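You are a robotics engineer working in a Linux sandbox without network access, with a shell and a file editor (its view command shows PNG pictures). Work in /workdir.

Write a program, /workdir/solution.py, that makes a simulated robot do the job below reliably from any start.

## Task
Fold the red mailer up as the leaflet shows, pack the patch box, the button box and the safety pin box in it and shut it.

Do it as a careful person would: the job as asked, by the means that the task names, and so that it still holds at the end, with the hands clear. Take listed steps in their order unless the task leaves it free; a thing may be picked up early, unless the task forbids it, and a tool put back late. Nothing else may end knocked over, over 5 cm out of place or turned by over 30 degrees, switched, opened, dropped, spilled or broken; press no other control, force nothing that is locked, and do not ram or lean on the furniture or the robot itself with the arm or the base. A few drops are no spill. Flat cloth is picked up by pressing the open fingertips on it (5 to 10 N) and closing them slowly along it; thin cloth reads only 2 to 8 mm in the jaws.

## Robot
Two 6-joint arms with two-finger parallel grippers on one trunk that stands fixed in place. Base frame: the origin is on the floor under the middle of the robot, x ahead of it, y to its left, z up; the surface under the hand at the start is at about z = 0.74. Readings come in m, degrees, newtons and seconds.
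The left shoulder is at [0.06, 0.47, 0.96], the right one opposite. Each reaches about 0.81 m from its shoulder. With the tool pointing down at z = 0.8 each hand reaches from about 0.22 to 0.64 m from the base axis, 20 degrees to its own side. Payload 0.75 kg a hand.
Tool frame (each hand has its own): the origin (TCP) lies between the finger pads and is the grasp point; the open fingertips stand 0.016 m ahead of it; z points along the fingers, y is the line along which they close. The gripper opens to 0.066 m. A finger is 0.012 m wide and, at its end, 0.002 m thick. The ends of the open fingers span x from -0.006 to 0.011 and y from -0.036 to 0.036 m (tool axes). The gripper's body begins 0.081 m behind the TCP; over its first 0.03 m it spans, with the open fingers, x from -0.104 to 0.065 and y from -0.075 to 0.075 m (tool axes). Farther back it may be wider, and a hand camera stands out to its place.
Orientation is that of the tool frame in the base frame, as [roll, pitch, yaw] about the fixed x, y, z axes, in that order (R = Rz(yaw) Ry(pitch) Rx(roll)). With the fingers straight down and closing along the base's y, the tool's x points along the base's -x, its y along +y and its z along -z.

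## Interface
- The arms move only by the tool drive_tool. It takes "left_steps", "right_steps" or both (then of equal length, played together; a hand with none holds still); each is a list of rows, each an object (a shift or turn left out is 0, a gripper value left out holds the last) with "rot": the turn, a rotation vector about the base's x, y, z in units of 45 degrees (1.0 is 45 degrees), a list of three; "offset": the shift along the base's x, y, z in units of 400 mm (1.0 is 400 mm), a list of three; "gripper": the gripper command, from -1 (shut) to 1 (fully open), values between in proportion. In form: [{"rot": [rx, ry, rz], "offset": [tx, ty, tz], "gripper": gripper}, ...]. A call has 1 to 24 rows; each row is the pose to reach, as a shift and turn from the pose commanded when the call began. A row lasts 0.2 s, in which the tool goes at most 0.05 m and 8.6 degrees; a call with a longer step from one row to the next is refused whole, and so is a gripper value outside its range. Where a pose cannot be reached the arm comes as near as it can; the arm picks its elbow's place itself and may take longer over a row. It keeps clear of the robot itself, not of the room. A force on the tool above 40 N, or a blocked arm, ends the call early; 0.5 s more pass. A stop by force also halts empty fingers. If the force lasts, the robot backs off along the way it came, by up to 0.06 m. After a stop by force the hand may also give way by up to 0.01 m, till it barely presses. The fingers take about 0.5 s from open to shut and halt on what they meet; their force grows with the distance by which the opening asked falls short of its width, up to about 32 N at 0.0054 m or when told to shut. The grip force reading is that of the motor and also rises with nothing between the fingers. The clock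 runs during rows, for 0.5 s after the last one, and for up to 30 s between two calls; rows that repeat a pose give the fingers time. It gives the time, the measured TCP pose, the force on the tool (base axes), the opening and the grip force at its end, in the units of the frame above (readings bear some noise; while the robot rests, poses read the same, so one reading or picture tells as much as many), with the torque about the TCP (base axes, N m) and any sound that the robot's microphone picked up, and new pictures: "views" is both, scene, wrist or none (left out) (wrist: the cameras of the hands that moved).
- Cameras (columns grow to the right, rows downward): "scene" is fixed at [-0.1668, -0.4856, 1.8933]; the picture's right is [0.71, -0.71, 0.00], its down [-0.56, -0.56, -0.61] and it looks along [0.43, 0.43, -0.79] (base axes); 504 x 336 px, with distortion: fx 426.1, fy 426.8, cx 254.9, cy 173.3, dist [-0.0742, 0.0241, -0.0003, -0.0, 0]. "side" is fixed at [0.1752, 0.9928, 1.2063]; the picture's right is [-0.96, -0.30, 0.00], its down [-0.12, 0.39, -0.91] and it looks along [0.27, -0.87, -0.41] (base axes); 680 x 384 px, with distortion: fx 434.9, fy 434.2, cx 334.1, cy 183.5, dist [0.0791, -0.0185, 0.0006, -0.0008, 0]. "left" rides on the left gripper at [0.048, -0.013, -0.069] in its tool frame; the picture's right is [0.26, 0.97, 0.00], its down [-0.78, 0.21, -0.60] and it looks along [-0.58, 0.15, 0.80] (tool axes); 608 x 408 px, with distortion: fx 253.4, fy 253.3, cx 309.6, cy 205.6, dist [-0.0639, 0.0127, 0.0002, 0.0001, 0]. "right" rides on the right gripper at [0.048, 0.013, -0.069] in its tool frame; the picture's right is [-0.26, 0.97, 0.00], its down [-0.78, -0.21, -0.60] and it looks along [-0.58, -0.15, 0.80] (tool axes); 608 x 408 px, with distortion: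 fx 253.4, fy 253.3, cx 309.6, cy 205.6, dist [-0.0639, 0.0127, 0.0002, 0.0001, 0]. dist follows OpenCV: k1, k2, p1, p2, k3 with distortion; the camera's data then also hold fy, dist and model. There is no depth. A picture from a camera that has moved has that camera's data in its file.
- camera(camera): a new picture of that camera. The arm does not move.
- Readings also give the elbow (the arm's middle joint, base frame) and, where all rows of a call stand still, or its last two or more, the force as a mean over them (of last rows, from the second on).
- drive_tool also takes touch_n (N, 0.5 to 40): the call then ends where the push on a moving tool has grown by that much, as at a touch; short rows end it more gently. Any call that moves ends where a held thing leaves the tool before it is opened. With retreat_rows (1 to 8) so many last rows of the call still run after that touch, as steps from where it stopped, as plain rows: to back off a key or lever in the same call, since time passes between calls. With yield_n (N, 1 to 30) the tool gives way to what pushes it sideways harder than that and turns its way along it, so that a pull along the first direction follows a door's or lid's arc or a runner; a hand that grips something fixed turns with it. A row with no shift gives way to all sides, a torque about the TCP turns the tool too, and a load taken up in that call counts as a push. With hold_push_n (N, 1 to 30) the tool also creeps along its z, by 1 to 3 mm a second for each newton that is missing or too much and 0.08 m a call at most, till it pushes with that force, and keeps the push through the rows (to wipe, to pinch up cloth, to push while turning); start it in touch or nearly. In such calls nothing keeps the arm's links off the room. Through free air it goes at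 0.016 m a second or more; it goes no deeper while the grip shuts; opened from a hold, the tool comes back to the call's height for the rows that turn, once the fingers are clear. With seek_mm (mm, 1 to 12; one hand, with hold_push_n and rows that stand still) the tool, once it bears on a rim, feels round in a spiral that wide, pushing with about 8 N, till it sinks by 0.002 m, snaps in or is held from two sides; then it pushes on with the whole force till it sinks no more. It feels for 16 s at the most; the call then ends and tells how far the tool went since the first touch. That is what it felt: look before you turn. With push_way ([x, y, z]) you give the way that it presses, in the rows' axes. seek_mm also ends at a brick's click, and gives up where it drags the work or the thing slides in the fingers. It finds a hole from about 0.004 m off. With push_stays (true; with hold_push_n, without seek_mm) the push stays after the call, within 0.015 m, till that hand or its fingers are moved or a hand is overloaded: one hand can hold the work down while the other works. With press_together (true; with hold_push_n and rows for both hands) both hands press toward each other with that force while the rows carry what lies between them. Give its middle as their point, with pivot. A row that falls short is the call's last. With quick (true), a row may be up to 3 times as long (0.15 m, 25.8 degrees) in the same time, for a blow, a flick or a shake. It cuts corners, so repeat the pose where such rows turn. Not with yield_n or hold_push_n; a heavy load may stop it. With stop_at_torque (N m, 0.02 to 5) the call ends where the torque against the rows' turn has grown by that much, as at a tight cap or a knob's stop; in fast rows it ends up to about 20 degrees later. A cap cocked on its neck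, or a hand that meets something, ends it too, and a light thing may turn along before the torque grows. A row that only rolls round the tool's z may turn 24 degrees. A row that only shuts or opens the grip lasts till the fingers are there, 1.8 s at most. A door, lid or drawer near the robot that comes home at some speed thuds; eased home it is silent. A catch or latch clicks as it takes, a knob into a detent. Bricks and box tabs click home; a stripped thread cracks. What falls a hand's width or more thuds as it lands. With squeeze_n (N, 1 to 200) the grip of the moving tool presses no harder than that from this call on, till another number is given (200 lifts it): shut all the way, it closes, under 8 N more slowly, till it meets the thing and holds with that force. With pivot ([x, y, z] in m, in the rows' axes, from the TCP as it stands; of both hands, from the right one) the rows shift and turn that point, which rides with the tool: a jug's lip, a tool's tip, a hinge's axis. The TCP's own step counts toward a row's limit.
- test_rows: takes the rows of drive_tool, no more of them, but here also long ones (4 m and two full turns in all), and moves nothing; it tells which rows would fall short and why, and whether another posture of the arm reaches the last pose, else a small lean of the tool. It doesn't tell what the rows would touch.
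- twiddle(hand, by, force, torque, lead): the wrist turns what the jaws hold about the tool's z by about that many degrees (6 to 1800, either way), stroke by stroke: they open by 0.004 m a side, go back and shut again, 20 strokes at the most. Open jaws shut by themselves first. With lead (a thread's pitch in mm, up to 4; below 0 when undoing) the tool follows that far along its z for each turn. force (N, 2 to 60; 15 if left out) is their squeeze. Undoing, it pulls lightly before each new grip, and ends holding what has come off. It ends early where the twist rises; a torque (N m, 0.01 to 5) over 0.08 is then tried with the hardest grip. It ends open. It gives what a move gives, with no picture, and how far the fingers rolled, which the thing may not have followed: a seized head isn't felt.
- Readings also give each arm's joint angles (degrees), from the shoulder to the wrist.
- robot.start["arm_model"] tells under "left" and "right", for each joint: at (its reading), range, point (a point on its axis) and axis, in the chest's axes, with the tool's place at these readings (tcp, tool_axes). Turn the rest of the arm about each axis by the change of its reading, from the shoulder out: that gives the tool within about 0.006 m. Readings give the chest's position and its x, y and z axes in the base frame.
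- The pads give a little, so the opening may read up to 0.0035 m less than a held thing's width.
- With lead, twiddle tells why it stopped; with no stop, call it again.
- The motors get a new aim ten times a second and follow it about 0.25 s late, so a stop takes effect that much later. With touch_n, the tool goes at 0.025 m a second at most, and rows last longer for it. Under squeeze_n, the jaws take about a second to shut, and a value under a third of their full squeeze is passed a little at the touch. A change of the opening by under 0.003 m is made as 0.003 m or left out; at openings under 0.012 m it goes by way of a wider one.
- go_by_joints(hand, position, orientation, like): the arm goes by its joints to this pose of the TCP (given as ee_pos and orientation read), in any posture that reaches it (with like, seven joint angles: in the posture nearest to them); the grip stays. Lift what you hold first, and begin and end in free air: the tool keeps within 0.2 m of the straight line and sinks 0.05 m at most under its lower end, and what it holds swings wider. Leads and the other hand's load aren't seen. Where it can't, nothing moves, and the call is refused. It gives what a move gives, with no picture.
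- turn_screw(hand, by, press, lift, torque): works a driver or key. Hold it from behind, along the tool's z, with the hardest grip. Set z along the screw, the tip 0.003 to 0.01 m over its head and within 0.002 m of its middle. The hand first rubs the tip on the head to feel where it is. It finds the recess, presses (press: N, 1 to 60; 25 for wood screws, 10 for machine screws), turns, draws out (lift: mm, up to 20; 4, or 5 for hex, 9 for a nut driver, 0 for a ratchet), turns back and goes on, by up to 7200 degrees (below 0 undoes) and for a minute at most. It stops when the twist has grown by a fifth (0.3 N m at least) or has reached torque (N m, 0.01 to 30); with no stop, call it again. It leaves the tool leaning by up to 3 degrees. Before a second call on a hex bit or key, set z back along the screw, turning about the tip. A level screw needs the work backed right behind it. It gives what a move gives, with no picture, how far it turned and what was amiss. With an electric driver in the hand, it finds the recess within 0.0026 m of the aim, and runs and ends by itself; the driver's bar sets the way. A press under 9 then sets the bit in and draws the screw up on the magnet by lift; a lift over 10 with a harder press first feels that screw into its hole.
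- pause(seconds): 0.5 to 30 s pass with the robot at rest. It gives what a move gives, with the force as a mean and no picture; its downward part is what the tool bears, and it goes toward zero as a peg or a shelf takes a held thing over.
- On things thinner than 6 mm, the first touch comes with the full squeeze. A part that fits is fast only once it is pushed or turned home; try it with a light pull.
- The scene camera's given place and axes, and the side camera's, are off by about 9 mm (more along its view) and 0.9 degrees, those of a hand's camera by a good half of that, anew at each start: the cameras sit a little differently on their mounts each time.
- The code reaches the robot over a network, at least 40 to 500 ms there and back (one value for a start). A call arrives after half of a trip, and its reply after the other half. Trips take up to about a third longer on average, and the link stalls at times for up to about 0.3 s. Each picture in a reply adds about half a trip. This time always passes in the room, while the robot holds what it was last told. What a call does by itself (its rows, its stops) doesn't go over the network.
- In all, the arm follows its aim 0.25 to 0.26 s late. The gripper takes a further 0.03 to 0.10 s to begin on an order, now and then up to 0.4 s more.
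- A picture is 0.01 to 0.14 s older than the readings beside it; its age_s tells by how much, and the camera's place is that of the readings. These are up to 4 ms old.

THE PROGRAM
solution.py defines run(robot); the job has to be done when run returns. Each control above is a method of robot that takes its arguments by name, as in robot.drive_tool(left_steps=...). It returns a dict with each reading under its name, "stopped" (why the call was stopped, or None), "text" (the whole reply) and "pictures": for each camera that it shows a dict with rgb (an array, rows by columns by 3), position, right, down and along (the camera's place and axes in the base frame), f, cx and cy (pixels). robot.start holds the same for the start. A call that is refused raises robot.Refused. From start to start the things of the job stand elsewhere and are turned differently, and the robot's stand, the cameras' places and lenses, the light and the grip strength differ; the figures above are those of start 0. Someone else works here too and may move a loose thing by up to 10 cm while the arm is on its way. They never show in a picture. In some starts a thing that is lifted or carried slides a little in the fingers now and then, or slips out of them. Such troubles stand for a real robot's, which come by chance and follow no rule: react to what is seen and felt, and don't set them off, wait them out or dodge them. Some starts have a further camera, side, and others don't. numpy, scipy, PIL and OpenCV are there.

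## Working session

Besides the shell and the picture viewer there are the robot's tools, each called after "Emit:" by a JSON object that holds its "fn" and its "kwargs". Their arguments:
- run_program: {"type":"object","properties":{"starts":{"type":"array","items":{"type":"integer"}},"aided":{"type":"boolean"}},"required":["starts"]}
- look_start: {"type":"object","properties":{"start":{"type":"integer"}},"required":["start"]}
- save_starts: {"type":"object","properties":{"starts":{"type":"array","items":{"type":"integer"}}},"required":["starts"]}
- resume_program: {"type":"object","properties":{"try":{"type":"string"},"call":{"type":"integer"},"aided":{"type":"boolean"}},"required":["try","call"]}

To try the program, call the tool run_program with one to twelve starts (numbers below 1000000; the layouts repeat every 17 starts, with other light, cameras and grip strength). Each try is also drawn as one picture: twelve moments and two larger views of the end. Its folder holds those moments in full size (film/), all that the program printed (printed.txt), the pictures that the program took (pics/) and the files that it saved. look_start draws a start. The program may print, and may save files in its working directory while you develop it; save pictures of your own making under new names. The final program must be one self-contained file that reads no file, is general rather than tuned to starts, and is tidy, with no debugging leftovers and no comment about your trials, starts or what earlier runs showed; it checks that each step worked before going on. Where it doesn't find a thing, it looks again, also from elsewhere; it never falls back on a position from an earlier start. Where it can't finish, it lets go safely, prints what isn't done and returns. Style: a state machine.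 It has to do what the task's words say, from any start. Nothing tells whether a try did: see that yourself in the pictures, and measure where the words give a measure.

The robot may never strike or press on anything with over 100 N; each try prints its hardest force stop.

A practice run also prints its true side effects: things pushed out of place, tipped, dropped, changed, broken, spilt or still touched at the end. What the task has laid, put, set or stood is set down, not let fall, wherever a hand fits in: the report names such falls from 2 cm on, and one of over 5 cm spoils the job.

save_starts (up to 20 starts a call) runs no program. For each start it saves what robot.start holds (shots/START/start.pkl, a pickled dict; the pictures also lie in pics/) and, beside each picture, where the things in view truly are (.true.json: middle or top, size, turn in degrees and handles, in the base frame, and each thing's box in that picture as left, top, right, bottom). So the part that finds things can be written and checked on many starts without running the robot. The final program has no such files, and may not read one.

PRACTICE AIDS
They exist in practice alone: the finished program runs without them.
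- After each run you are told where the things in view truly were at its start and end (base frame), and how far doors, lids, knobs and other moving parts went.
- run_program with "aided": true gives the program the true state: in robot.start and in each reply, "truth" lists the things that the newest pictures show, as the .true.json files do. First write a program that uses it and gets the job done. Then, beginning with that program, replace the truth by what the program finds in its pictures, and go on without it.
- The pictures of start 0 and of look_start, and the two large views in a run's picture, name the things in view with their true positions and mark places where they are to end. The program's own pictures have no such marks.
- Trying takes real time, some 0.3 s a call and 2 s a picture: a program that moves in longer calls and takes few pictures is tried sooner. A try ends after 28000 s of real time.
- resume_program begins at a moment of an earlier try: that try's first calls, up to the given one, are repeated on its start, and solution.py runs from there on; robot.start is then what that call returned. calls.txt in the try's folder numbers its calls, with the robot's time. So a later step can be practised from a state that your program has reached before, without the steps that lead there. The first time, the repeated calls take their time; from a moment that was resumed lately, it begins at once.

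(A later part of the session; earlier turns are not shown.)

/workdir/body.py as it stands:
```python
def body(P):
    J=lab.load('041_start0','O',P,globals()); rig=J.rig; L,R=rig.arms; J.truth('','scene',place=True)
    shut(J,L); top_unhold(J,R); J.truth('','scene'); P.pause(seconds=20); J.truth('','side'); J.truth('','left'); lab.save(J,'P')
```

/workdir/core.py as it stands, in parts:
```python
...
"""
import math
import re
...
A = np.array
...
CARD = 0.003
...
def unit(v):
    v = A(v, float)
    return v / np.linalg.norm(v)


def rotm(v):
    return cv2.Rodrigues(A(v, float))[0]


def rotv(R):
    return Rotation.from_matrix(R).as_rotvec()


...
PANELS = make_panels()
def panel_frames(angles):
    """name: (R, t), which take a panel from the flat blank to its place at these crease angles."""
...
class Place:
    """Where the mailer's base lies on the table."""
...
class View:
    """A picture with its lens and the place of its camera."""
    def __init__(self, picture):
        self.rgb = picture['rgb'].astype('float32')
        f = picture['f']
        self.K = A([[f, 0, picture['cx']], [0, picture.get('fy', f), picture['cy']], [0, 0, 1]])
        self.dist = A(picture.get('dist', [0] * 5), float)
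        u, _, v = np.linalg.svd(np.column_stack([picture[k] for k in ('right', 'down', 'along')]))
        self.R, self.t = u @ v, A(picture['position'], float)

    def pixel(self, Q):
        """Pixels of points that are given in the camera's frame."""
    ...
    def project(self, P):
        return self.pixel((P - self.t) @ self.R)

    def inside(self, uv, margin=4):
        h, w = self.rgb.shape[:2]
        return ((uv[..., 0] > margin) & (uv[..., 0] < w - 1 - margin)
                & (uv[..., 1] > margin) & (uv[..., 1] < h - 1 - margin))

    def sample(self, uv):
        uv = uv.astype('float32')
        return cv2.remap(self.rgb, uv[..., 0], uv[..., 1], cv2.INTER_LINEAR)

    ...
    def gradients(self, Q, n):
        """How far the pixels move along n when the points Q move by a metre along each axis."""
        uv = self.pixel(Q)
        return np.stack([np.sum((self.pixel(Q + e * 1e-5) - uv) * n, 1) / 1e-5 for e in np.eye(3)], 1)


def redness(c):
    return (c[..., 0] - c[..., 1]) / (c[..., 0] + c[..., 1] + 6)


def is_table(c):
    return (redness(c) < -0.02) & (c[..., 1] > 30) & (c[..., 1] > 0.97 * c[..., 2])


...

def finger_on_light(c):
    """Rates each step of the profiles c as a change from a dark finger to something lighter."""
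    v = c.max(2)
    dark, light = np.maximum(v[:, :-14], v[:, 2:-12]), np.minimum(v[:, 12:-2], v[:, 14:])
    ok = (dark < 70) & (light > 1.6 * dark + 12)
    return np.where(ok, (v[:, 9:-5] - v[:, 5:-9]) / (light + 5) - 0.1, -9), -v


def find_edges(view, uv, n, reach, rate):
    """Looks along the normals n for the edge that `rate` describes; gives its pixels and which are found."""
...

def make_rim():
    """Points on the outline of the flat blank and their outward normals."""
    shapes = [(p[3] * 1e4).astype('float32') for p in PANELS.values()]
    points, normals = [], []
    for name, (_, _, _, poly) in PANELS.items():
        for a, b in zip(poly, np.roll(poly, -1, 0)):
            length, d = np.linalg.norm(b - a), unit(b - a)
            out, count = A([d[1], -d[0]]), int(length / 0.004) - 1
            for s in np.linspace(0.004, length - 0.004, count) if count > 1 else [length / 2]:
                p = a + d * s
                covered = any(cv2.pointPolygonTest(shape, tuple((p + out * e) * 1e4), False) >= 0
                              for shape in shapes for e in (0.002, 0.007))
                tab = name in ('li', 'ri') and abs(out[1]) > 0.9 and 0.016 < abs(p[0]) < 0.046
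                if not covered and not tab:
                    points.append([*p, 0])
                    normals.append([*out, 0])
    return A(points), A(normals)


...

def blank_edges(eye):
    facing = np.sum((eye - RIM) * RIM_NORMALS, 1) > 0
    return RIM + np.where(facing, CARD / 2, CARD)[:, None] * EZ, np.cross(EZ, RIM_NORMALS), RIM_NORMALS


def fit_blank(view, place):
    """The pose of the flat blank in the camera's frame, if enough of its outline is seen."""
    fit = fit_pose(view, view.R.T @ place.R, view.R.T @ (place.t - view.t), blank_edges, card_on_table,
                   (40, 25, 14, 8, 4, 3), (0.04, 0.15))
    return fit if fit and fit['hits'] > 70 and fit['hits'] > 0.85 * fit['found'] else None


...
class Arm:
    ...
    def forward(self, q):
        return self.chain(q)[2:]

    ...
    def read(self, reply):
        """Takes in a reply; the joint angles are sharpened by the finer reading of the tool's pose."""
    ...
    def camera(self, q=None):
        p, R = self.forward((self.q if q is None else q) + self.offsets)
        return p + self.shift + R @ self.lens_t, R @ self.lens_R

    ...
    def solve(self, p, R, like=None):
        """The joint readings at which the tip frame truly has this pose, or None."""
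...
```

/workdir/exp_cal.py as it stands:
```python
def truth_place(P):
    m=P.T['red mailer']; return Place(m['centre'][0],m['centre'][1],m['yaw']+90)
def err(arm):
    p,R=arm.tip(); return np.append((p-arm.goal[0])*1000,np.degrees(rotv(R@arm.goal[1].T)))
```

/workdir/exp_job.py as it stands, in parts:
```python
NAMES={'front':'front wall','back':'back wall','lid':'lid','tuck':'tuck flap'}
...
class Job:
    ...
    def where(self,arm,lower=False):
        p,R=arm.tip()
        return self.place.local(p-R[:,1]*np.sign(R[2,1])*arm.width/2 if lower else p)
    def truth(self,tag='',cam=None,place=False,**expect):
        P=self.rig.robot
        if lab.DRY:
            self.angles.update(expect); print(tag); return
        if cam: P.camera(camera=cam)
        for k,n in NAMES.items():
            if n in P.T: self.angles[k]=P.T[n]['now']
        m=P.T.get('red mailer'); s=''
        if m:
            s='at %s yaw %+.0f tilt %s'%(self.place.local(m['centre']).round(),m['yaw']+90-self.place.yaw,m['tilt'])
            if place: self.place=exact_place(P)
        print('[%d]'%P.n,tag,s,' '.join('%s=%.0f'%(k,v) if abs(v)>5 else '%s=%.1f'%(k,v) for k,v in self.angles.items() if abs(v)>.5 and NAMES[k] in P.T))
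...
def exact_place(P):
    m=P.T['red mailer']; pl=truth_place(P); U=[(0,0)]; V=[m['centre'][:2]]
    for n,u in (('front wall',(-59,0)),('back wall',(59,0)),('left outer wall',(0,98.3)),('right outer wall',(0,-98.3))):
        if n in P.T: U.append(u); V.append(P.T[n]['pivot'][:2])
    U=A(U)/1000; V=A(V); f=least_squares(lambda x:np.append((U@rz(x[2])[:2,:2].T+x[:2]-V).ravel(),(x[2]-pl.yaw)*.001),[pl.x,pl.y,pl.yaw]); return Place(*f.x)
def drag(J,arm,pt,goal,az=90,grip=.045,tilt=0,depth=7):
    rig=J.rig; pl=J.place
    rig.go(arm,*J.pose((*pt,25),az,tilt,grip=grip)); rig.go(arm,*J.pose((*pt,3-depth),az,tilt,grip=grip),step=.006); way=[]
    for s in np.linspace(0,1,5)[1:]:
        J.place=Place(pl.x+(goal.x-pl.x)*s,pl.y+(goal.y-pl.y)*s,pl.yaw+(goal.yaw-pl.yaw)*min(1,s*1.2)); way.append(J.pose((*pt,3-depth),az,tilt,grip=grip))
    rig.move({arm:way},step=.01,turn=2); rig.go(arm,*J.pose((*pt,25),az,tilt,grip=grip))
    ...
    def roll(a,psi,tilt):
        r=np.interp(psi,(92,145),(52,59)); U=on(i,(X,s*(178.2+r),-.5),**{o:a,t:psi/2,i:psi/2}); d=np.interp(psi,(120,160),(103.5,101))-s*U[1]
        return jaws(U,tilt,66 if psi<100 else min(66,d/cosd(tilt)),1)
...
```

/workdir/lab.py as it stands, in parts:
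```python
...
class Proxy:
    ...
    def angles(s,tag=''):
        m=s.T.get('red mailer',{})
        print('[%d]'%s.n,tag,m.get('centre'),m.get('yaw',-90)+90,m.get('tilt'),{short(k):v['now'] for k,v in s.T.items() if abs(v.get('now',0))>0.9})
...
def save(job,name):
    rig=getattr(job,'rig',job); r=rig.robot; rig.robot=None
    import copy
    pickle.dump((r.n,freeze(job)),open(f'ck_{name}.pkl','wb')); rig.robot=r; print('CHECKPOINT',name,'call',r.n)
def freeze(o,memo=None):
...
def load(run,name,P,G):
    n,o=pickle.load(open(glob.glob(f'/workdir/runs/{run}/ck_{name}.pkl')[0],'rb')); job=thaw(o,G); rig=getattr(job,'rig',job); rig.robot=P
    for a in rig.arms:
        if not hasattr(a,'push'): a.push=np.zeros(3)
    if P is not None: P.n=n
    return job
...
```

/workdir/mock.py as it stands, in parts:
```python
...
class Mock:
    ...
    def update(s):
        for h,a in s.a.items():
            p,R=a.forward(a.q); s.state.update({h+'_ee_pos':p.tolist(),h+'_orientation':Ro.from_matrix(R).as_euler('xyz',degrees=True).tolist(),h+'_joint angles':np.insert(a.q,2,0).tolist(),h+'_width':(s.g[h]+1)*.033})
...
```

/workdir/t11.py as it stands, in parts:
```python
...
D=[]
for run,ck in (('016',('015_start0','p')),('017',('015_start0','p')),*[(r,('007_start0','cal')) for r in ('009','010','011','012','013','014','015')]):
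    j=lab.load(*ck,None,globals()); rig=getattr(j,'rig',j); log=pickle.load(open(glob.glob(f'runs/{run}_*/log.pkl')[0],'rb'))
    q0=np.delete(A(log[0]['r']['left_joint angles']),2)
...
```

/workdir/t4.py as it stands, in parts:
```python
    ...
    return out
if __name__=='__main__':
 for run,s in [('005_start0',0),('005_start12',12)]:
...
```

```bash
cd /workdir && mkdir -p old && cp -r src old/src_v1 && cp exp_job.py old/ && cat > ds.py <<'E'
"dataset of logged pictures with truth (start 0, runs 030-042)"
import pickle,glob,json,cv2,numpy as np,lab,core
from core import *
exec(open('/workdir/exp_cal.py').read()); src=open('/workdir/old/exp_job.py').read(); exec(src[:src.index('def drag')])
rig=lab.load('041_start0','O',None,globals()).rig
out=[]; ang={}
for run in (30,32,34,37,39,40,41,42):
    d=glob.glob(f'runs/{run:03d}_*')[0]; log=pickle.load(open(d+'/log.pkl','rb'))
    cams=[e for e in log if e['name']=='camera']; fs=sorted(glob.glob(d+'/pics/*.png'),key=lambda f:int(f.split('/')[-1].split('_')[0]))[-len(cams):]; it=iter(fs)
    for e in log:
        T={t['name'].replace('red mailer ',''):t for t in e['r'].get('truth') or []}
        seen={k:T[n]['now'] for k,n in NAMES.items() if n in T}; ang.update(seen)
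        if e['name']!='camera': continue
        f=next(it); cam=e['kw']['camera']; assert cam in f
        if cam=='side' or 'red mailer' not in T: continue
        pic=json.load(open(f[:-3]+'json')); pic['rgb']=cv2.imread(f)[...,::-1].copy()
        P=lab.Proxy.__new__(lab.Proxy); P.T=T; pl=exact_place(P); pose=None
        if cam!='scene':
            arm=rig.left if cam=='left' else rig.right; arm.read(e['r']); pose=arm.camera()
        out.append(dict(f=f,cam=cam,pic=pic,pose=pose,place=(pl.x,pl.y,pl.yaw),ang=dict(ang),seen=set(seen),tilt=T['red mailer']['tilt'],T=T))
pickle.dump(out,open('v/ds.pkl','wb')); print(len(out),[k for k in out[0]['pic']]); print([k for k in cams[0]['r']]); print(out[0]['T']['red mailer']); print(out[-1]['T'].get('patch box'))
E
python ds.py
```

```text
Traceback (most recent call last):
  File "/workdir/ds.py", line 19, in <module>
    arm=rig.left if cam=='left' else rig.right; arm.read(e['r']); pose=arm.camera()
                                                ~~~~~~~~^^^^^^^^
  File "/workdir/core.py", line 360, in read
    q = np.delete(A(reply[self.side + '_joint angles'], float), 2)
                    ~~~~~^^^^^^^^^^^^^^^^^^^^^^^^^^^^^
KeyError: 'left_joint angles'
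```

```bash
cd /workdir && python - <<'E'
s=open('ds.py').read()
s=s.replace("        if e['name']!='camera': continue","        if e['name']!='camera': last=e; continue").replace("arm.read(e['r']); pose=arm.camera()","arm.read(last['r']); pose=arm.camera(); p,R=arm.forward(arm.q); v=View(pic); print(((v.t-p-R@arm.lens_given[1])*1000).round(2).tolist(),np.degrees(rotv(v.R@(R@arm.lens_given[0]).T)).round(2).tolist())")
open('ds.py','w').write(s)
E
python ds.py | tail -14 | cut -c1-400
```

```text
[0.06, -0.62, -0.33] [0.1, 0.06, 0.01]
[-0.1, -0.79, -0.24] [0.09, 0.06, -0.01]
[-0.18, -0.81, -0.27] [0.1, 0.07, -0.06]
[0.42, -0.4, -0.33] [0.22, -0.05, -0.07]
[0.18, -0.53, -0.43] [0.06, 0.01, -0.02]
[-0.17, -0.65, -0.36] [0.08, 0.06, -0.05]
[-0.21, 0.05, -0.34] [-0.04, -0.04, 0.0]
[-0.26, -0.0, -0.28] [-0.05, -0.03, -0.03]
[0.03, 0.49, -0.28] [-0.04, 0.01, -0.03]
[-0.01, 0.62, -0.32] [-0.09, 0.0, -0.01]
127 ['position', 'right', 'down', 'along', 'f', 'cx', 'cy', 'fy', 'dist', 'model', 'age_s', 'rgb']
['stopped', 'text', 'taken', 'truth']
{'name': 'red mailer', 'centre': [0.436, 0.171, 0.741], 'size': [0.196, 0.118, 0.003], 'yaw': -59.0, 'tilt': 0, 'foot_top_z': [0.74, 0.743]}
{'name': 'patch box', 'centre': [0.508, -0.232, 0.748], 'size': [0.095, 0.052, 0.016], 'yaw': 180.0, 'tilt': 0, 'foot_top_z': [0.74, 0.756]}
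```

```bash
cd /workdir && sed -i 's/print(((v.t-p/print(f[5:],last["name"],((v.t-p/' ds.py && python ds.py | head -24 | cut -c1-200; cat runs/042_start0/pics/554_left.json | tr -d ' \n' | cut -c1-400; python - <<'E'
import pickle
log=pickle.load(open('/workdir/runs/042_start0/log.pkl','rb'))
print()
for e in log[-10:]:
    if e['name']!='camera': print(e['name'],e['r']['left_ee_pos'],e['r']['left_orientation'],e['r']['right_ee_pos'])
print(log[-4]['r']['text'][:900])
E
```

```text
034_start0/pics/278_left.png drive_tool [-0.49, 0.09, -0.27] [-0.07, 0.02, 0.07]
034_start0/pics/281_left.png drive_tool [0.26, 0.43, -0.25] [-0.05, -0.0, 0.05]
034_start0/pics/283_left.png drive_tool [-0.04, 0.72, -0.33] [-0.07, 0.04, 0.05]
034_start0/pics/286_left.png drive_tool [-0.19, 0.68, -0.25] [-0.05, 0.01, 0.03]
034_start0/pics/290_left.png drive_tool [-0.13, -0.06, -0.44] [-0.07, 0.02, 0.02]
034_start0/pics/292_left.png drive_tool [-0.28, 0.52, -0.38] [-0.02, 0.01, 0.05]
034_start0/pics/294_left.png drive_tool [-0.13, 0.45, -0.23] [-0.07, 0.0, 0.11]
034_start0/pics/297_left.png drive_tool [-0.18, 0.54, -0.72] [-0.04, 0.02, 0.04]
037_start0/pics/360_left.png drive_tool [-0.39, 0.43, -0.21] [0.1, 0.02, -0.01]
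037_start0/pics/366_left.png drive_tool [-0.34, 0.16, -0.27] [0.07, -0.03, -0.03]
037_start0/pics/369_left.png drive_tool [-0.24, 0.32, 0.1] [0.01, 0.01, 0.0]
039_start0/pics/377_left.png drive_tool [-0.14, 0.03, -0.05] [0.04, -0.03, 0.04]
039_start0/pics/379_left.png drive_tool [-0.43, 0.3, 0.01] [0.07, -0.02, 0.03]
040_start0/pics/393_right.png drive_tool [0.18, -0.73, -0.62] [0.06, 0.05, -0.02]
040_start0/pics/395_right.png drive_tool [0.09, -0.64, -0.41] [0.07, 0.01, -0.04]
040_start0/pics/397_right.png drive_tool [0.06, -0.62, -0.33] [0.1, 0.06, 0.01]
040_start0/pics/400_right.png drive_tool [-0.1, -0.79, -0.24] [0.09, 0.06, -0.01]
040_start0/pics/402_right.png drive_tool [-0.18, -0.81, -0.27] [0.1, 0.07, -0.06]
040_start0/pics/405_right.png drive_tool [0.42, -0.4, -0.33] [0.22, -0.05, -0.07]
040_start0/pics/407_right.png drive_tool [0.18, -0.53, -0.43] [0.06, 0.01, -0.02]
040_start0/pics/410_right.png drive_tool [-0.17, -0.65, -0.36] [0.08, 0.06, -0.05]
040_start0/pics/446_right.png drive_tool [-0.21, 0.05, -0.34] [-0.04, -0.04, 0.0]
040_start0/pics/449_right.png drive_tool [-0.26, -0.0, -0.28] [-0.05, -0.03, -0.03]
042_start0/pics/547_left.png pause [0.03, 0.49, -0.28] [-0.04, 0.01, -0.03]
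{"position":[0.3078,0.109,1.0],"right":[0.9554,0.2771,-0.102],"down":[0.2312,-0.4874,0.842],"along":[0.1836,-0.828,-0.5298],"f":253.4,"cx":309.6,"cy":205.6,"fy":253.3,"dist":[-0.0639,0.0127,0.0002,0.0001,0],"model":"radial","age_s":0.139}

pause [0.3223, 0.04, 0.832] [-179.2, 21.3, 92.8] [0.3558, -0.0961, 0.8278]
drive_tool [0.3218, 0.04, 0.9457] [-179.1, 21.2, 92.7] [0.3558, -0.0961, 0.8278]
drive_tool [0.3222, 0.0394, 0.9476] [-179.2, 21.4, 92.6] [0.3609, -0.1855, 0.868]
pause [0.3231, 0.039, 0.954] [-179.7, 21.9, 92.5] [0.3594, -0.1867, 0.8695]
taken
```

```bash
cd /workdir && cat > src/b2_models.py <<'E'
def fit_shape(views, shape, x, slack, reaches):
    """Fits the parameters x of a jointed shape to its edges in several pictures, which may each be a little off.

    Gives the parameters, their spread, and for each edge point that was sought its part and if it was hit."""
    start, x, size = A(x, float), A(x, float), len(x)
    views = [copy.copy(view) for view in views]
    slack = np.concatenate([slack, *(np.repeat(view.slack, 3) for view in views)])
    gone = np.zeros(len(slack))
    for reach in reaches:
        Rs, ts = shape.frames(x)
        nudged = [shape.frames(x + e * 1e-4) for e in np.eye(size)]
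        dR, dt = A([R - Rs for R, _ in nudged]) / 1e-4, A([t - ts for _, t in nudged]) / 1e-4
        rows, misses, parts, seen = [np.zeros((0, len(slack)))], [[]], [[]], [np.zeros(0, bool)]
        for i, view in enumerate(views):
            pixels = int(np.clip(view.K[0, 0] * reach / np.linalg.norm(ts[0] - view.t), 3, 45))
            for rate, part, P, along, outward in shape.edges(view, Rs, ts):
                if len(P) == 0:
                    continue
                Q = (P - view.t) @ view.R
                uv, n = view.normals(Q, along @ view.R, outward @ view.R)
                found, good = find_edges(view, uv, n, pixels, rate)
                G = view.gradients(Q, n)
                local = np.einsum('nj,njk->nk', P - ts[part], Rs[part])
                J = np.zeros((len(P), len(slack)))
                J[:, :size] = np.einsum('nj,mnj->nm', G @ view.R.T,
                                        np.einsum('mnjk,nk->mnj', dR[:, part], local) + dt[:, part])
                J[:, size + 6 * i:size + 6 * i + 6] = -np.hstack([G, np.cross(Q, G)])
                rows.append(J[good])
                misses.append(np.sum((found - uv) * n, 1)[good])
                parts.append(part)
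                seen.append(good)
        J, miss, step = np.vstack(rows), np.concatenate(misses), np.zeros(len(slack))
        for _ in range(8):
            left = miss - J @ step
            scale = max(0.6, 1.5 * np.median(abs(left))) if len(left) else 1
            weight = 1 / (1 + (left / scale) ** 2) ** 2 / (2 * scale) ** 2
            info = J.T @ (J * weight[:, None]) + np.diag(slack ** -2.0)
            step = np.linalg.solve(info, J.T @ (weight * miss) - gone / slack ** 2)
        gone += step
        x = start + gone[:size]
        for view, v in zip(views, step[size:].reshape(-1, 6)):
            view.t, view.R = view.t + view.R @ v[:3], view.R @ rotm(v[3:])
    hit = np.concatenate(seen)
    hit[hit.copy()] = abs(miss - J @ step) < 1.2
    return x, np.sqrt(np.diag(np.linalg.inv(info)))[:size], np.concatenate(parts).astype(int), hit


class Mailer:
    """The mailer as a jointed shape; its parameters are x, y, yaw and the angles of all creases."""

    names = list(PANELS)
    hulls = [cv2.convexHull(p[3].astype('float32'))[:, 0].astype(float) for p in PANELS.values()]
    part, points, normals, creased = outline_points()

    def frames(self, x):
        place, frames = Place(*x[:3]), panel_frames(dict(zip(self.names[1:], x[3:]))).values()
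        return A([place.R @ R for R, _ in frames]), A([place.t + place.R @ (t + R[:, 2] * CARD / 2) for R, t in frames])

    def depth(self, eye, rays, Rs, ts):
        """How far along each ray the first panel lies."""
        first = np.full(len(rays), np.inf)
        for hull, R, t in zip(self.hulls, Rs, ts):
            origin, way = (eye - t) @ R, rays @ R
            far = -origin[2] / (way[:, 2] + 1e-12)
            out = (np.roll(hull, -1, 0) - hull)[:, ::-1] * [1, -1]
            within = np.all((origin[:2] + way[:, :2] * far[:, None]) @ out.T < np.sum(out * hull, 1), 1)
            first = np.where(within & (far > 0), np.minimum(first, far), first)
        return first

    def edges(self, view, Rs, ts):
        """The edges in view: those with no card behind them, and cut edges that show as lines on card."""
        R = Rs[self.part]
        P = np.einsum('njk,nk->nj', R, self.points) + ts[self.part]
        out, up = np.einsum('njk,nk->nj', R, self.normals), R[:, :, 2]
        along, ray, far = np.cross(up, out), P - view.t, np.linalg.norm(P - view.t, axis=1)
        across = np.cross(along, ray)
        across *= (np.sign(np.sum(across * out, 1)) / np.linalg.norm(across, axis=1))[:, None]
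        pixel, band = far / view.K[0, 0], CARD * abs(np.sum(across * up, 1))
        facing = (np.sum(ray * out, 1) < 0) & ~self.creased
        inner, here, outer = (self.depth(view.t, ray + across * shift[:, None], Rs, ts) * far - far
                              for shift in (-3 * pixel, -0.0002 + 0 * pixel, CARD / 2 + 2.5 * pixel))
        shown = (here > -0.003) & np.isfinite(inner) & view.sees(P)
        rim = shown & np.isinf(outer)
        line = shown & facing & (outer > 0.008) & ~rim & (band > 0.5 * pixel) & (band < 6.5 * pixel)
        edge = P + across * np.where(self.creased, CARD / 2, band * np.where(facing, -0.1, 0.5))[:, None]
        return [(card_on_light, self.part[rim], edge[rim], along[rim], across[rim]),
                (cut_on_card, self.part[line], P[line], along[line], across[line])]


def fit_mailer(views, place, angles, loose, far=0.012):
    """The mailer's place and crease angles as the pictures show them; loose: how far each angle may be off."""
    shape = Mailer()
    creases = shape.names[1:]
    x, spread, part, hit = fit_shape(
        views, shape, [place.x, place.y, place.yaw] + [angles.get(k, 0) for k in creases],
        [far, far, far * 300] + [loose.get(k, 0.7) for k in creases], (far, far * 0.6, 0.005, 0.003, 0.002))
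    return dict(place=Place(*x[:3]), angles=dict(zip(creases, x[3:])), spread=dict(zip(creases, spread[3:])),
                vague=max(spread[0], spread[1], spread[2] / 500), hits=int(hit.sum()),
                share={k: (int(hit[part == i].sum()), int((part == i).sum())) for i, k in enumerate(shape.names)})


E
python - <<'E'
s=open('/workdir/src/b_vision.py').read()
a=s.index('def make_rim'); b=s.index('def blank_edges')
s=s[:a]+'''def outline_points(gap=0.001):
    """Points round each flat panel: its number, the points, their outward normals and which border on card."""
    shapes = [(p[3] * 1e4).astype('float32') for p in PANELS.values()]
    found = []
    for part, (name, (_, _, _, poly)) in enumerate(PANELS.items()):
        for a, b in zip(poly, np.roll(poly, -1, 0)):
            length, d = np.linalg.norm(b - a), unit(b - a)
            out, count = A([d[1], -d[0]]), int(length / 0.004) - 1
            for s in np.linspace(0.004, length - 0.004, count) if count > 1 else [length / 2]:
                p = a + d * s
                covered = any(cv2.pointPolygonTest(shape, tuple((p + out * e) * 1e4), False) >= 0
                              for shape in shapes for e in (0.001, gap))
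                if not (name in ('li', 'ri') and abs(p[1]) > 0.248 and 0.016 < abs(p[0]) < 0.046):
                    found.append((part, [*p, 0], [*out, 0], covered))
    return [A(column) for column in zip(*found)]


RIM, RIM_NORMALS = (lambda part, points, normals, covered: (points[~covered], normals[~covered]))(*outline_points(0.007))


'''+s[b:]
s=s.replace('''        self.R, self.t = u @ v, A(picture['position'], float)
''','''        self.R, self.t = u @ v, A(picture['position'], float)
        self.slack = (0.0007, 0.003)
''')
s=s.replace('''    def sample(self, uv):''','''    def sees(self, P):
        Q = (P - self.t) @ self.R
        return (Q[..., 2] > 0.5 * np.linalg.norm(Q, axis=-1)) & self.inside(self.pixel(Q))

    def sample(self, uv):''')
s=s.replace('''def finger_on_light''','''def card_on_light(c):
    """The same, where the background may also be something as light as the card's red."""
    red, green = redness(c), c[..., 1]
    clear = is_table(c)[:, 12:] | ((red[:, 12:] < 0.05) & (green[:, 12:] > 1.1 * c[:, :-12, 0]))
    ok = (red[:, :-14] > 0.17) & (red[:, 2:-12] > 0.17) & clear[:, :-2] & clear[:, 2:]
    return np.where(ok, red[:, 5:-9] - red[:, 9:-5], -9), c[..., 0] - green


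def cut_on_card(c):
    """Rates each step of the profiles c as the middle of a pale cut edge with red card on both sides."""
    red = redness(c)
    sides = np.minimum(red[:, :-14], red[:, 14:])
    middle = (red[:, 6:-8] + red[:, 7:-7] + red[:, 8:-6]) / 3
    dip = np.maximum(np.percentile(red, 70, axis=1, keepdims=True) - 0.03 - red, 0)
    return np.where(sides > 0.25, sides - middle - 0.04, -9), -200 * (np.cumsum(dip, 1) - dip / 2)


def finger_on_light''')
open('/workdir/src/b_vision.py','w').write(s)
g=open('/workdir/src/a_geometry.py').read().replace('import math','import copy\nimport math'); open('/workdir/src/a_geometry.py','w').write(g)
E
mv src/b_vision.py src/b1_vision.py; cat src/*.py > core.py; cat > t1.py <<'E'
import pickle,time,json,sys
from core import *
import lab
D=pickle.load(open('v/ds.pkl','rb'))
pic=json.load(open('runs/015_start0/pics/142_scene.json')); pic['rgb']=cv2.imread('runs/015_start0/pics/142_scene.png')[...,::-1].copy()
pl=lab.load('015_start0','A',None,globals()).place; v=View(pic); f=fit_blank(v,pl); SR=pl.R@f['R'].T; ST=pl.t-SR@f['t']; print(f['hits'],(ST-v.t)*1000)
def view(d):
    v=View(d['pic'])
    if d['pose']: v.t,v.R=d['pose']
    else: v.t,v.R,v.slack=ST,SR,(.0003,.0003)
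    return v
def draw(v,place,ang,sc=1):
    im=cv2.resize((255*(v.rgb/255)**.7).astype('uint8')[...,::-1],None,fx=sc,fy=sc,interpolation=cv2.INTER_CUBIC); M=Mailer(); Rs,ts=M.frames([place.x,place.y,place.yaw]+[ang.get(k,0) for k in M.names[1:]])
    for (rate,part,P,al,ac),col in zip(M.edges(v,Rs,ts),((255,255,0),(0,255,255))):
        for u in v.project(P): cv2.circle(im,tuple(((u+.5)*sc-.5).round().astype(int)),0,col,-1)
    return im
if __name__=='__main__':
  rng=np.random.default_rng(0); E=[]
  for d in D:
    if d['tilt']>0: continue
    v=view(d); x,y,yaw=d['place']; a0={k:a+rng.normal()*(3 if k in('front','back','lid','tuck','lw','rw','lfe','rfe','lbe','rbe') else 0) for k,a in d['ang'].items()}; t=time.time()
    r=fit_mailer([v],Place(x+rng.normal()*.003,y+rng.normal()*.003,yaw+rng.normal()),a0,{k:6 for k in ('front','back','lid','tuck','lw','rw','lfe','rfe','lbe','rbe')}); p=r['place']
    e=[(p.x-x)*1000,(p.y-y)*1000,p.yaw-yaw]; E.append(e+[r['vague']*1000,d['cam']=='scene'])
    if len(E)%4==0 or d['cam']!='scene': print(d['f'][5:8],d['f'][21:-4],A(e),'v%.1f'%(r['vague']*1000),r['hits'],' '.join('%s%+.0f(%.0f)'%(k,r['angles'][k]-d['ang'][k],r['spread'][k]) for k in d['seen'] if 1<r['spread'][k]<3 or abs(r['angles'][k]-d['ang'][k])>2.5 and r['spread'][k]<3),'%.1fs'%(time.time()-t))
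  E=A(E); S=E[E[:,4]==1]; np.set_printoptions(precision=2); print(S.mean(0),S.std(0),abs(S).max(0))
E
python t1.py
```

```text
Traceback (most recent call last):
  File "/workdir/t1.py", line 6, in <module>
    pl=lab.load('015_start0','A',None,globals()).place; v=View(pic); f=fit_blank(v,pl); SR=pl.R@f['R'].T; ST=pl.t-SR@f['t']; print(f['hits'],(ST-v.t)*1000)
       ~~~~~~~~^^^^^^^^^^^^^^^^^^^^^^^^^^^^^^^^^
  File "/workdir/lab.py", line 47, in load
    n,o=pickle.load(open(glob.glob(f'/workdir/runs/{run}/ck_{name}.pkl')[0],'rb')); job=thaw(o,G); rig=getattr(job,'rig',job); rig.robot=P
                                                                                        ~~~~^^^^^
  File "/workdir/lab.py", line 42, in thaw
    x=memo[id(o)]=object.__new__(G[o['__cls']]); x.__dict__.update({k:thaw(v,G,memo) for k,v in o.items() if k!='__cls'}); return x
                                 ~^^^^^^^^^^^^
KeyError: 'Job'
```

```bash
cd /workdir && sed -i 's/^import lab$/import lab\nclass Job: pass/' t1.py && python t1.py | cut -c1-170
```

```text
304 [ 7.1 13.5 -9.9]
032 226_scene [-0.5  0.3 -0.2] v1.0 287 back+1(2) front+0(1) 0.1s
032 252_scene [0.3 0.8 0. ] v0.8 324 back-1(2) lw+1(2) rw+1(2) 0.1s
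034 278_left [ 4.8 -0.8  1.1] v1.7 71 back-1(2) front-4(2) lfe+1(1) 0.1s
034 281_left [ 2.7 -1.6  0.3] v1.6 40 back+1(3) front-0(1) 0.1s
034 283_left [ 1.3 -2.3 -0.4] v2.2 31  0.1s
034 286_left [ 2.1 -4.5  0. ] v2.1 95 back-2(2) lbe+1(2) 0.1s
034 287_scene [-0.3  1.4  0. ] v1.0 309 back-1(2) lbe-3(2) lfe-2(3) 0.1s
034 290_left [ 2.  -0.3 -0.3] v1.4 63 rfe+0(2) lbe-11(2) 0.1s
034 292_left [ 0.7 -0.8 -0.5] v1.3 44  0.1s
034 294_left [ 0.8  0.3 -0.1] v1.2 85 back+1(2) 0.1s
034 297_left [ 2.  -1.9 -0.1] v1.2 94 front-0(1) lfe-1(3) 0.1s
037 310_scene [-0.7  1.6 -0.2] v1.0 323 back+4(2) lw-2(2) lbe-4(3) rw-1(3) 0.1s
037 335_scene [0.6 1.1 0. ] v1.0 322 back+4(2) rfe-0(3) lfe-2(3) 0.1s
037 345_scene [0.9 1.5 0.1] v1.0 325 back+4(2) rfe-2(3) lbe-1(2) lfe+1(3) 0.1s
037 353_scene [ 1.   1.7 -0.3] v0.9 292 back+1(2) rfe-1(3) 0.1s
037 360_left [ 1.  -0.  -0.5] v1.5 51  0.1s
037 366_left [ 1.5  0.2 -0.1] v1.1 70  0.1s
037 368_scene [0.4 0.5 0.1] v0.9 273 rfe+0(3) 0.1s
037 369_left [1.7 1.  0.4] v1.0 114  0.1s
039 377_left [ 1.4  0.7 -0.5] v1.0 59 back+1(2) 0.1s
039 379_left [ 1.5  1.6 -0.3] v1.0 93  0.1s
040 389_scene [ 1.   1.1 -0.1] v0.9 340 back+1(2) rfe-2(2) lw-2(2) lid-2(3) rw-0(2) tuck-0(2) 0.1s
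040 393_right [ 6.4  1.6 -1.3] v2.5 45 front-0(2) 0.1s
040 395_right [2.  4.4 0. ] v1.9 34  0.1s
040 397_right [ 2.4  2.4 -0.1] v2.5 23  0.1s
040 400_right [ 4.2  3.3 -0.8] v1.2 105 rbe-1(1) 0.1s
040 402_right [1.7 1.8 0.3] v1.1 107  0.1s
040 405_right [ 2.2  2.6 -0.5] v1.1 52  0.1s
040 407_right [0.4 0.9 0.5] v3.0 27 back+0(1) rfe-2(3) front+2(2) 0.1s
040 410_right [ 2.4  3.6 -0. ] v1.2 111  0.1s
040 445_scene [ 1.1  1.3 -0.2] v0.8 333 lw+0(2) 0.1s
040 446_right [ 2.9 -2.6 -0. ] v1.3 43  0.1s
040 449_right [ 2.7  0.2 -0.1] v1.3 39  0.1s
040 456_scene [1.4 1.  0.1] v0.7 370 lw+1(2) rw+3(2) 0.1s
041 475_scene [ 1.6  1.6 -0.3] v0.7 495 back+1(1) lw-2(2) lid-0(2) tuck-1(1) 0.1s
041 485_scene [ 1.5  1.9 -0.1] v0.7 504 lw-4(2) lid-1(2) rw-1(1) tuck-1(1) 0.1s
041 494_scene [1.4 1.6 0. ] v0.7 540 back+2(1) lw-3(2) lid-2(2) rw-1(1) 0.1s
041 507_scene [ 1.7  1.8 -0.2] v0.7 468 lw+3(2) lid-4(2) rw-2(2) tuck-0(1) 0.1s
041 522_scene [ 1.3  1.5 -0.3] v0.8 400 back+3(1) lw+4(2) lid-4(2) rw-1(2) tuck-3(2) 0.1s
041 530_scene [ 0.4  1.4 -0.1] v0.8 323 lid-4(2) rw-2(2) tuck-4(2) 0.1s
041 539_scene [ 0.3  1.1 -0.1] v0.8 354 lid-3(2) rw-1(2) 0.1s
041 548_scene [ 0.9  1.5 -0.2] v0.7 465 lid-1(2) rw-1(1) tuck-2(1) 0.1s
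042 529_scene [1.3 1.3 0.1] v0.8 331 back+3(1) lid-5(2) rw-2(2) 0.1s
042 537_scene [ 1.2  0.5 -0.3] v0.8 297  0.1s
042 545_scene [0.2 1.1 0.3] v0.8 219  0.1s
042 547_left [ 0.9  0.  -0.2] v2.5 136  0.1s
042 554_left [ 3.   0.9 -0.2] v1.8 194 lid+0(3) 0.1s
[ 0.8   1.3  -0.13  0.84  1.  ] [0.65 0.56 0.2  0.13 0.  ] [1.96 2.45 0.79 1.27 1.  ]
```

```bash
cd /workdir && cat > t2.py <<'E'
from t1 import *
pick=lambda n:[d for d in D if n in d['f']][0]
ims=[]
for n,crop,sc in (('554_left',(260,0,480,190),3),('369_left',(130,0,350,190),3),('494_scene',(195,120,305,215),6),('389_scene',(195,120,305,215),6)):
    d=pick(n); v=view(d); r=fit_mailer([v],Place(*d['place']),d['ang'],{}); im=draw(v,r['place'],r['angles'],sc); ims.append(im[crop[1]*sc:crop[3]*sc,crop[0]*sc:crop[2]*sc]); print(r['share'])
cv2.imwrite('v/a.png',np.vstack([np.hstack(ims[:2]),np.hstack(ims[2:])]))
E
python t2.py
```

```text
304 [ 7.1 13.5 -9.9]
{'base': (21, 27), 'front': (23, 30), 'back': (36, 41), 'lid': (57, 69), 'tuck': (19, 29), 'lfe': (0, 0), 'lbe': (0, 0), 'lw': (0, 0), 'lo': (0, 0), 'lt': (0, 0), 'li': (0, 0), 'rfe': (8, 16), 'rbe': (0, 0), 'rw': (0, 0), 'ro': (30, 35), 'rt': (26, 29), 'ri': (0, 1)}
{'base': (0, 0), 'front': (4, 4), 'back': (0, 0), 'lid': (0, 0), 'tuck': (0, 0), 'lfe': (4, 4), 'lbe': (0, 0), 'lw': (2, 28), 'lo': (17, 18), 'lt': (14, 28), 'li': (50, 65), 'rfe': (0, 0), 'rbe': (0, 7), 'rw': (0, 0), 'ro': (0, 7), 'rt': (0, 0), 'ri': (0, 0)}
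{'base': (76, 76), 'front': (104, 105), 'back': (2, 2), 'lid': (69, 71), 'tuck': (85, 94), 'lfe': (16, 17), 'lbe': (0, 0), 'lw': (29, 31), 'lo': (42, 46), 'lt': (23, 28), 'li': (0, 29), 'rfe': (1, 1), 'rbe': (0, 0), 'rw': (41, 43), 'ro': (52, 58), 'rt': (1, 3), 'ri': (0, 0)}
{'base': (48, 48), 'front': (101, 104), 'back': (0, 2), 'lid': (4, 7), 'tuck': (59, 59), 'lfe': (17, 17), 'lbe': (0, 0), 'lw': (32, 33), 'lo': (26, 46), 'lt': (8, 28), 'li': (3, 31), 'rfe': (18, 34), 'rbe': (0, 21), 'rw': (26, 29), 'ro': (1, 15), 'rt': (0, 2), 'ri': (0, 41)}
```

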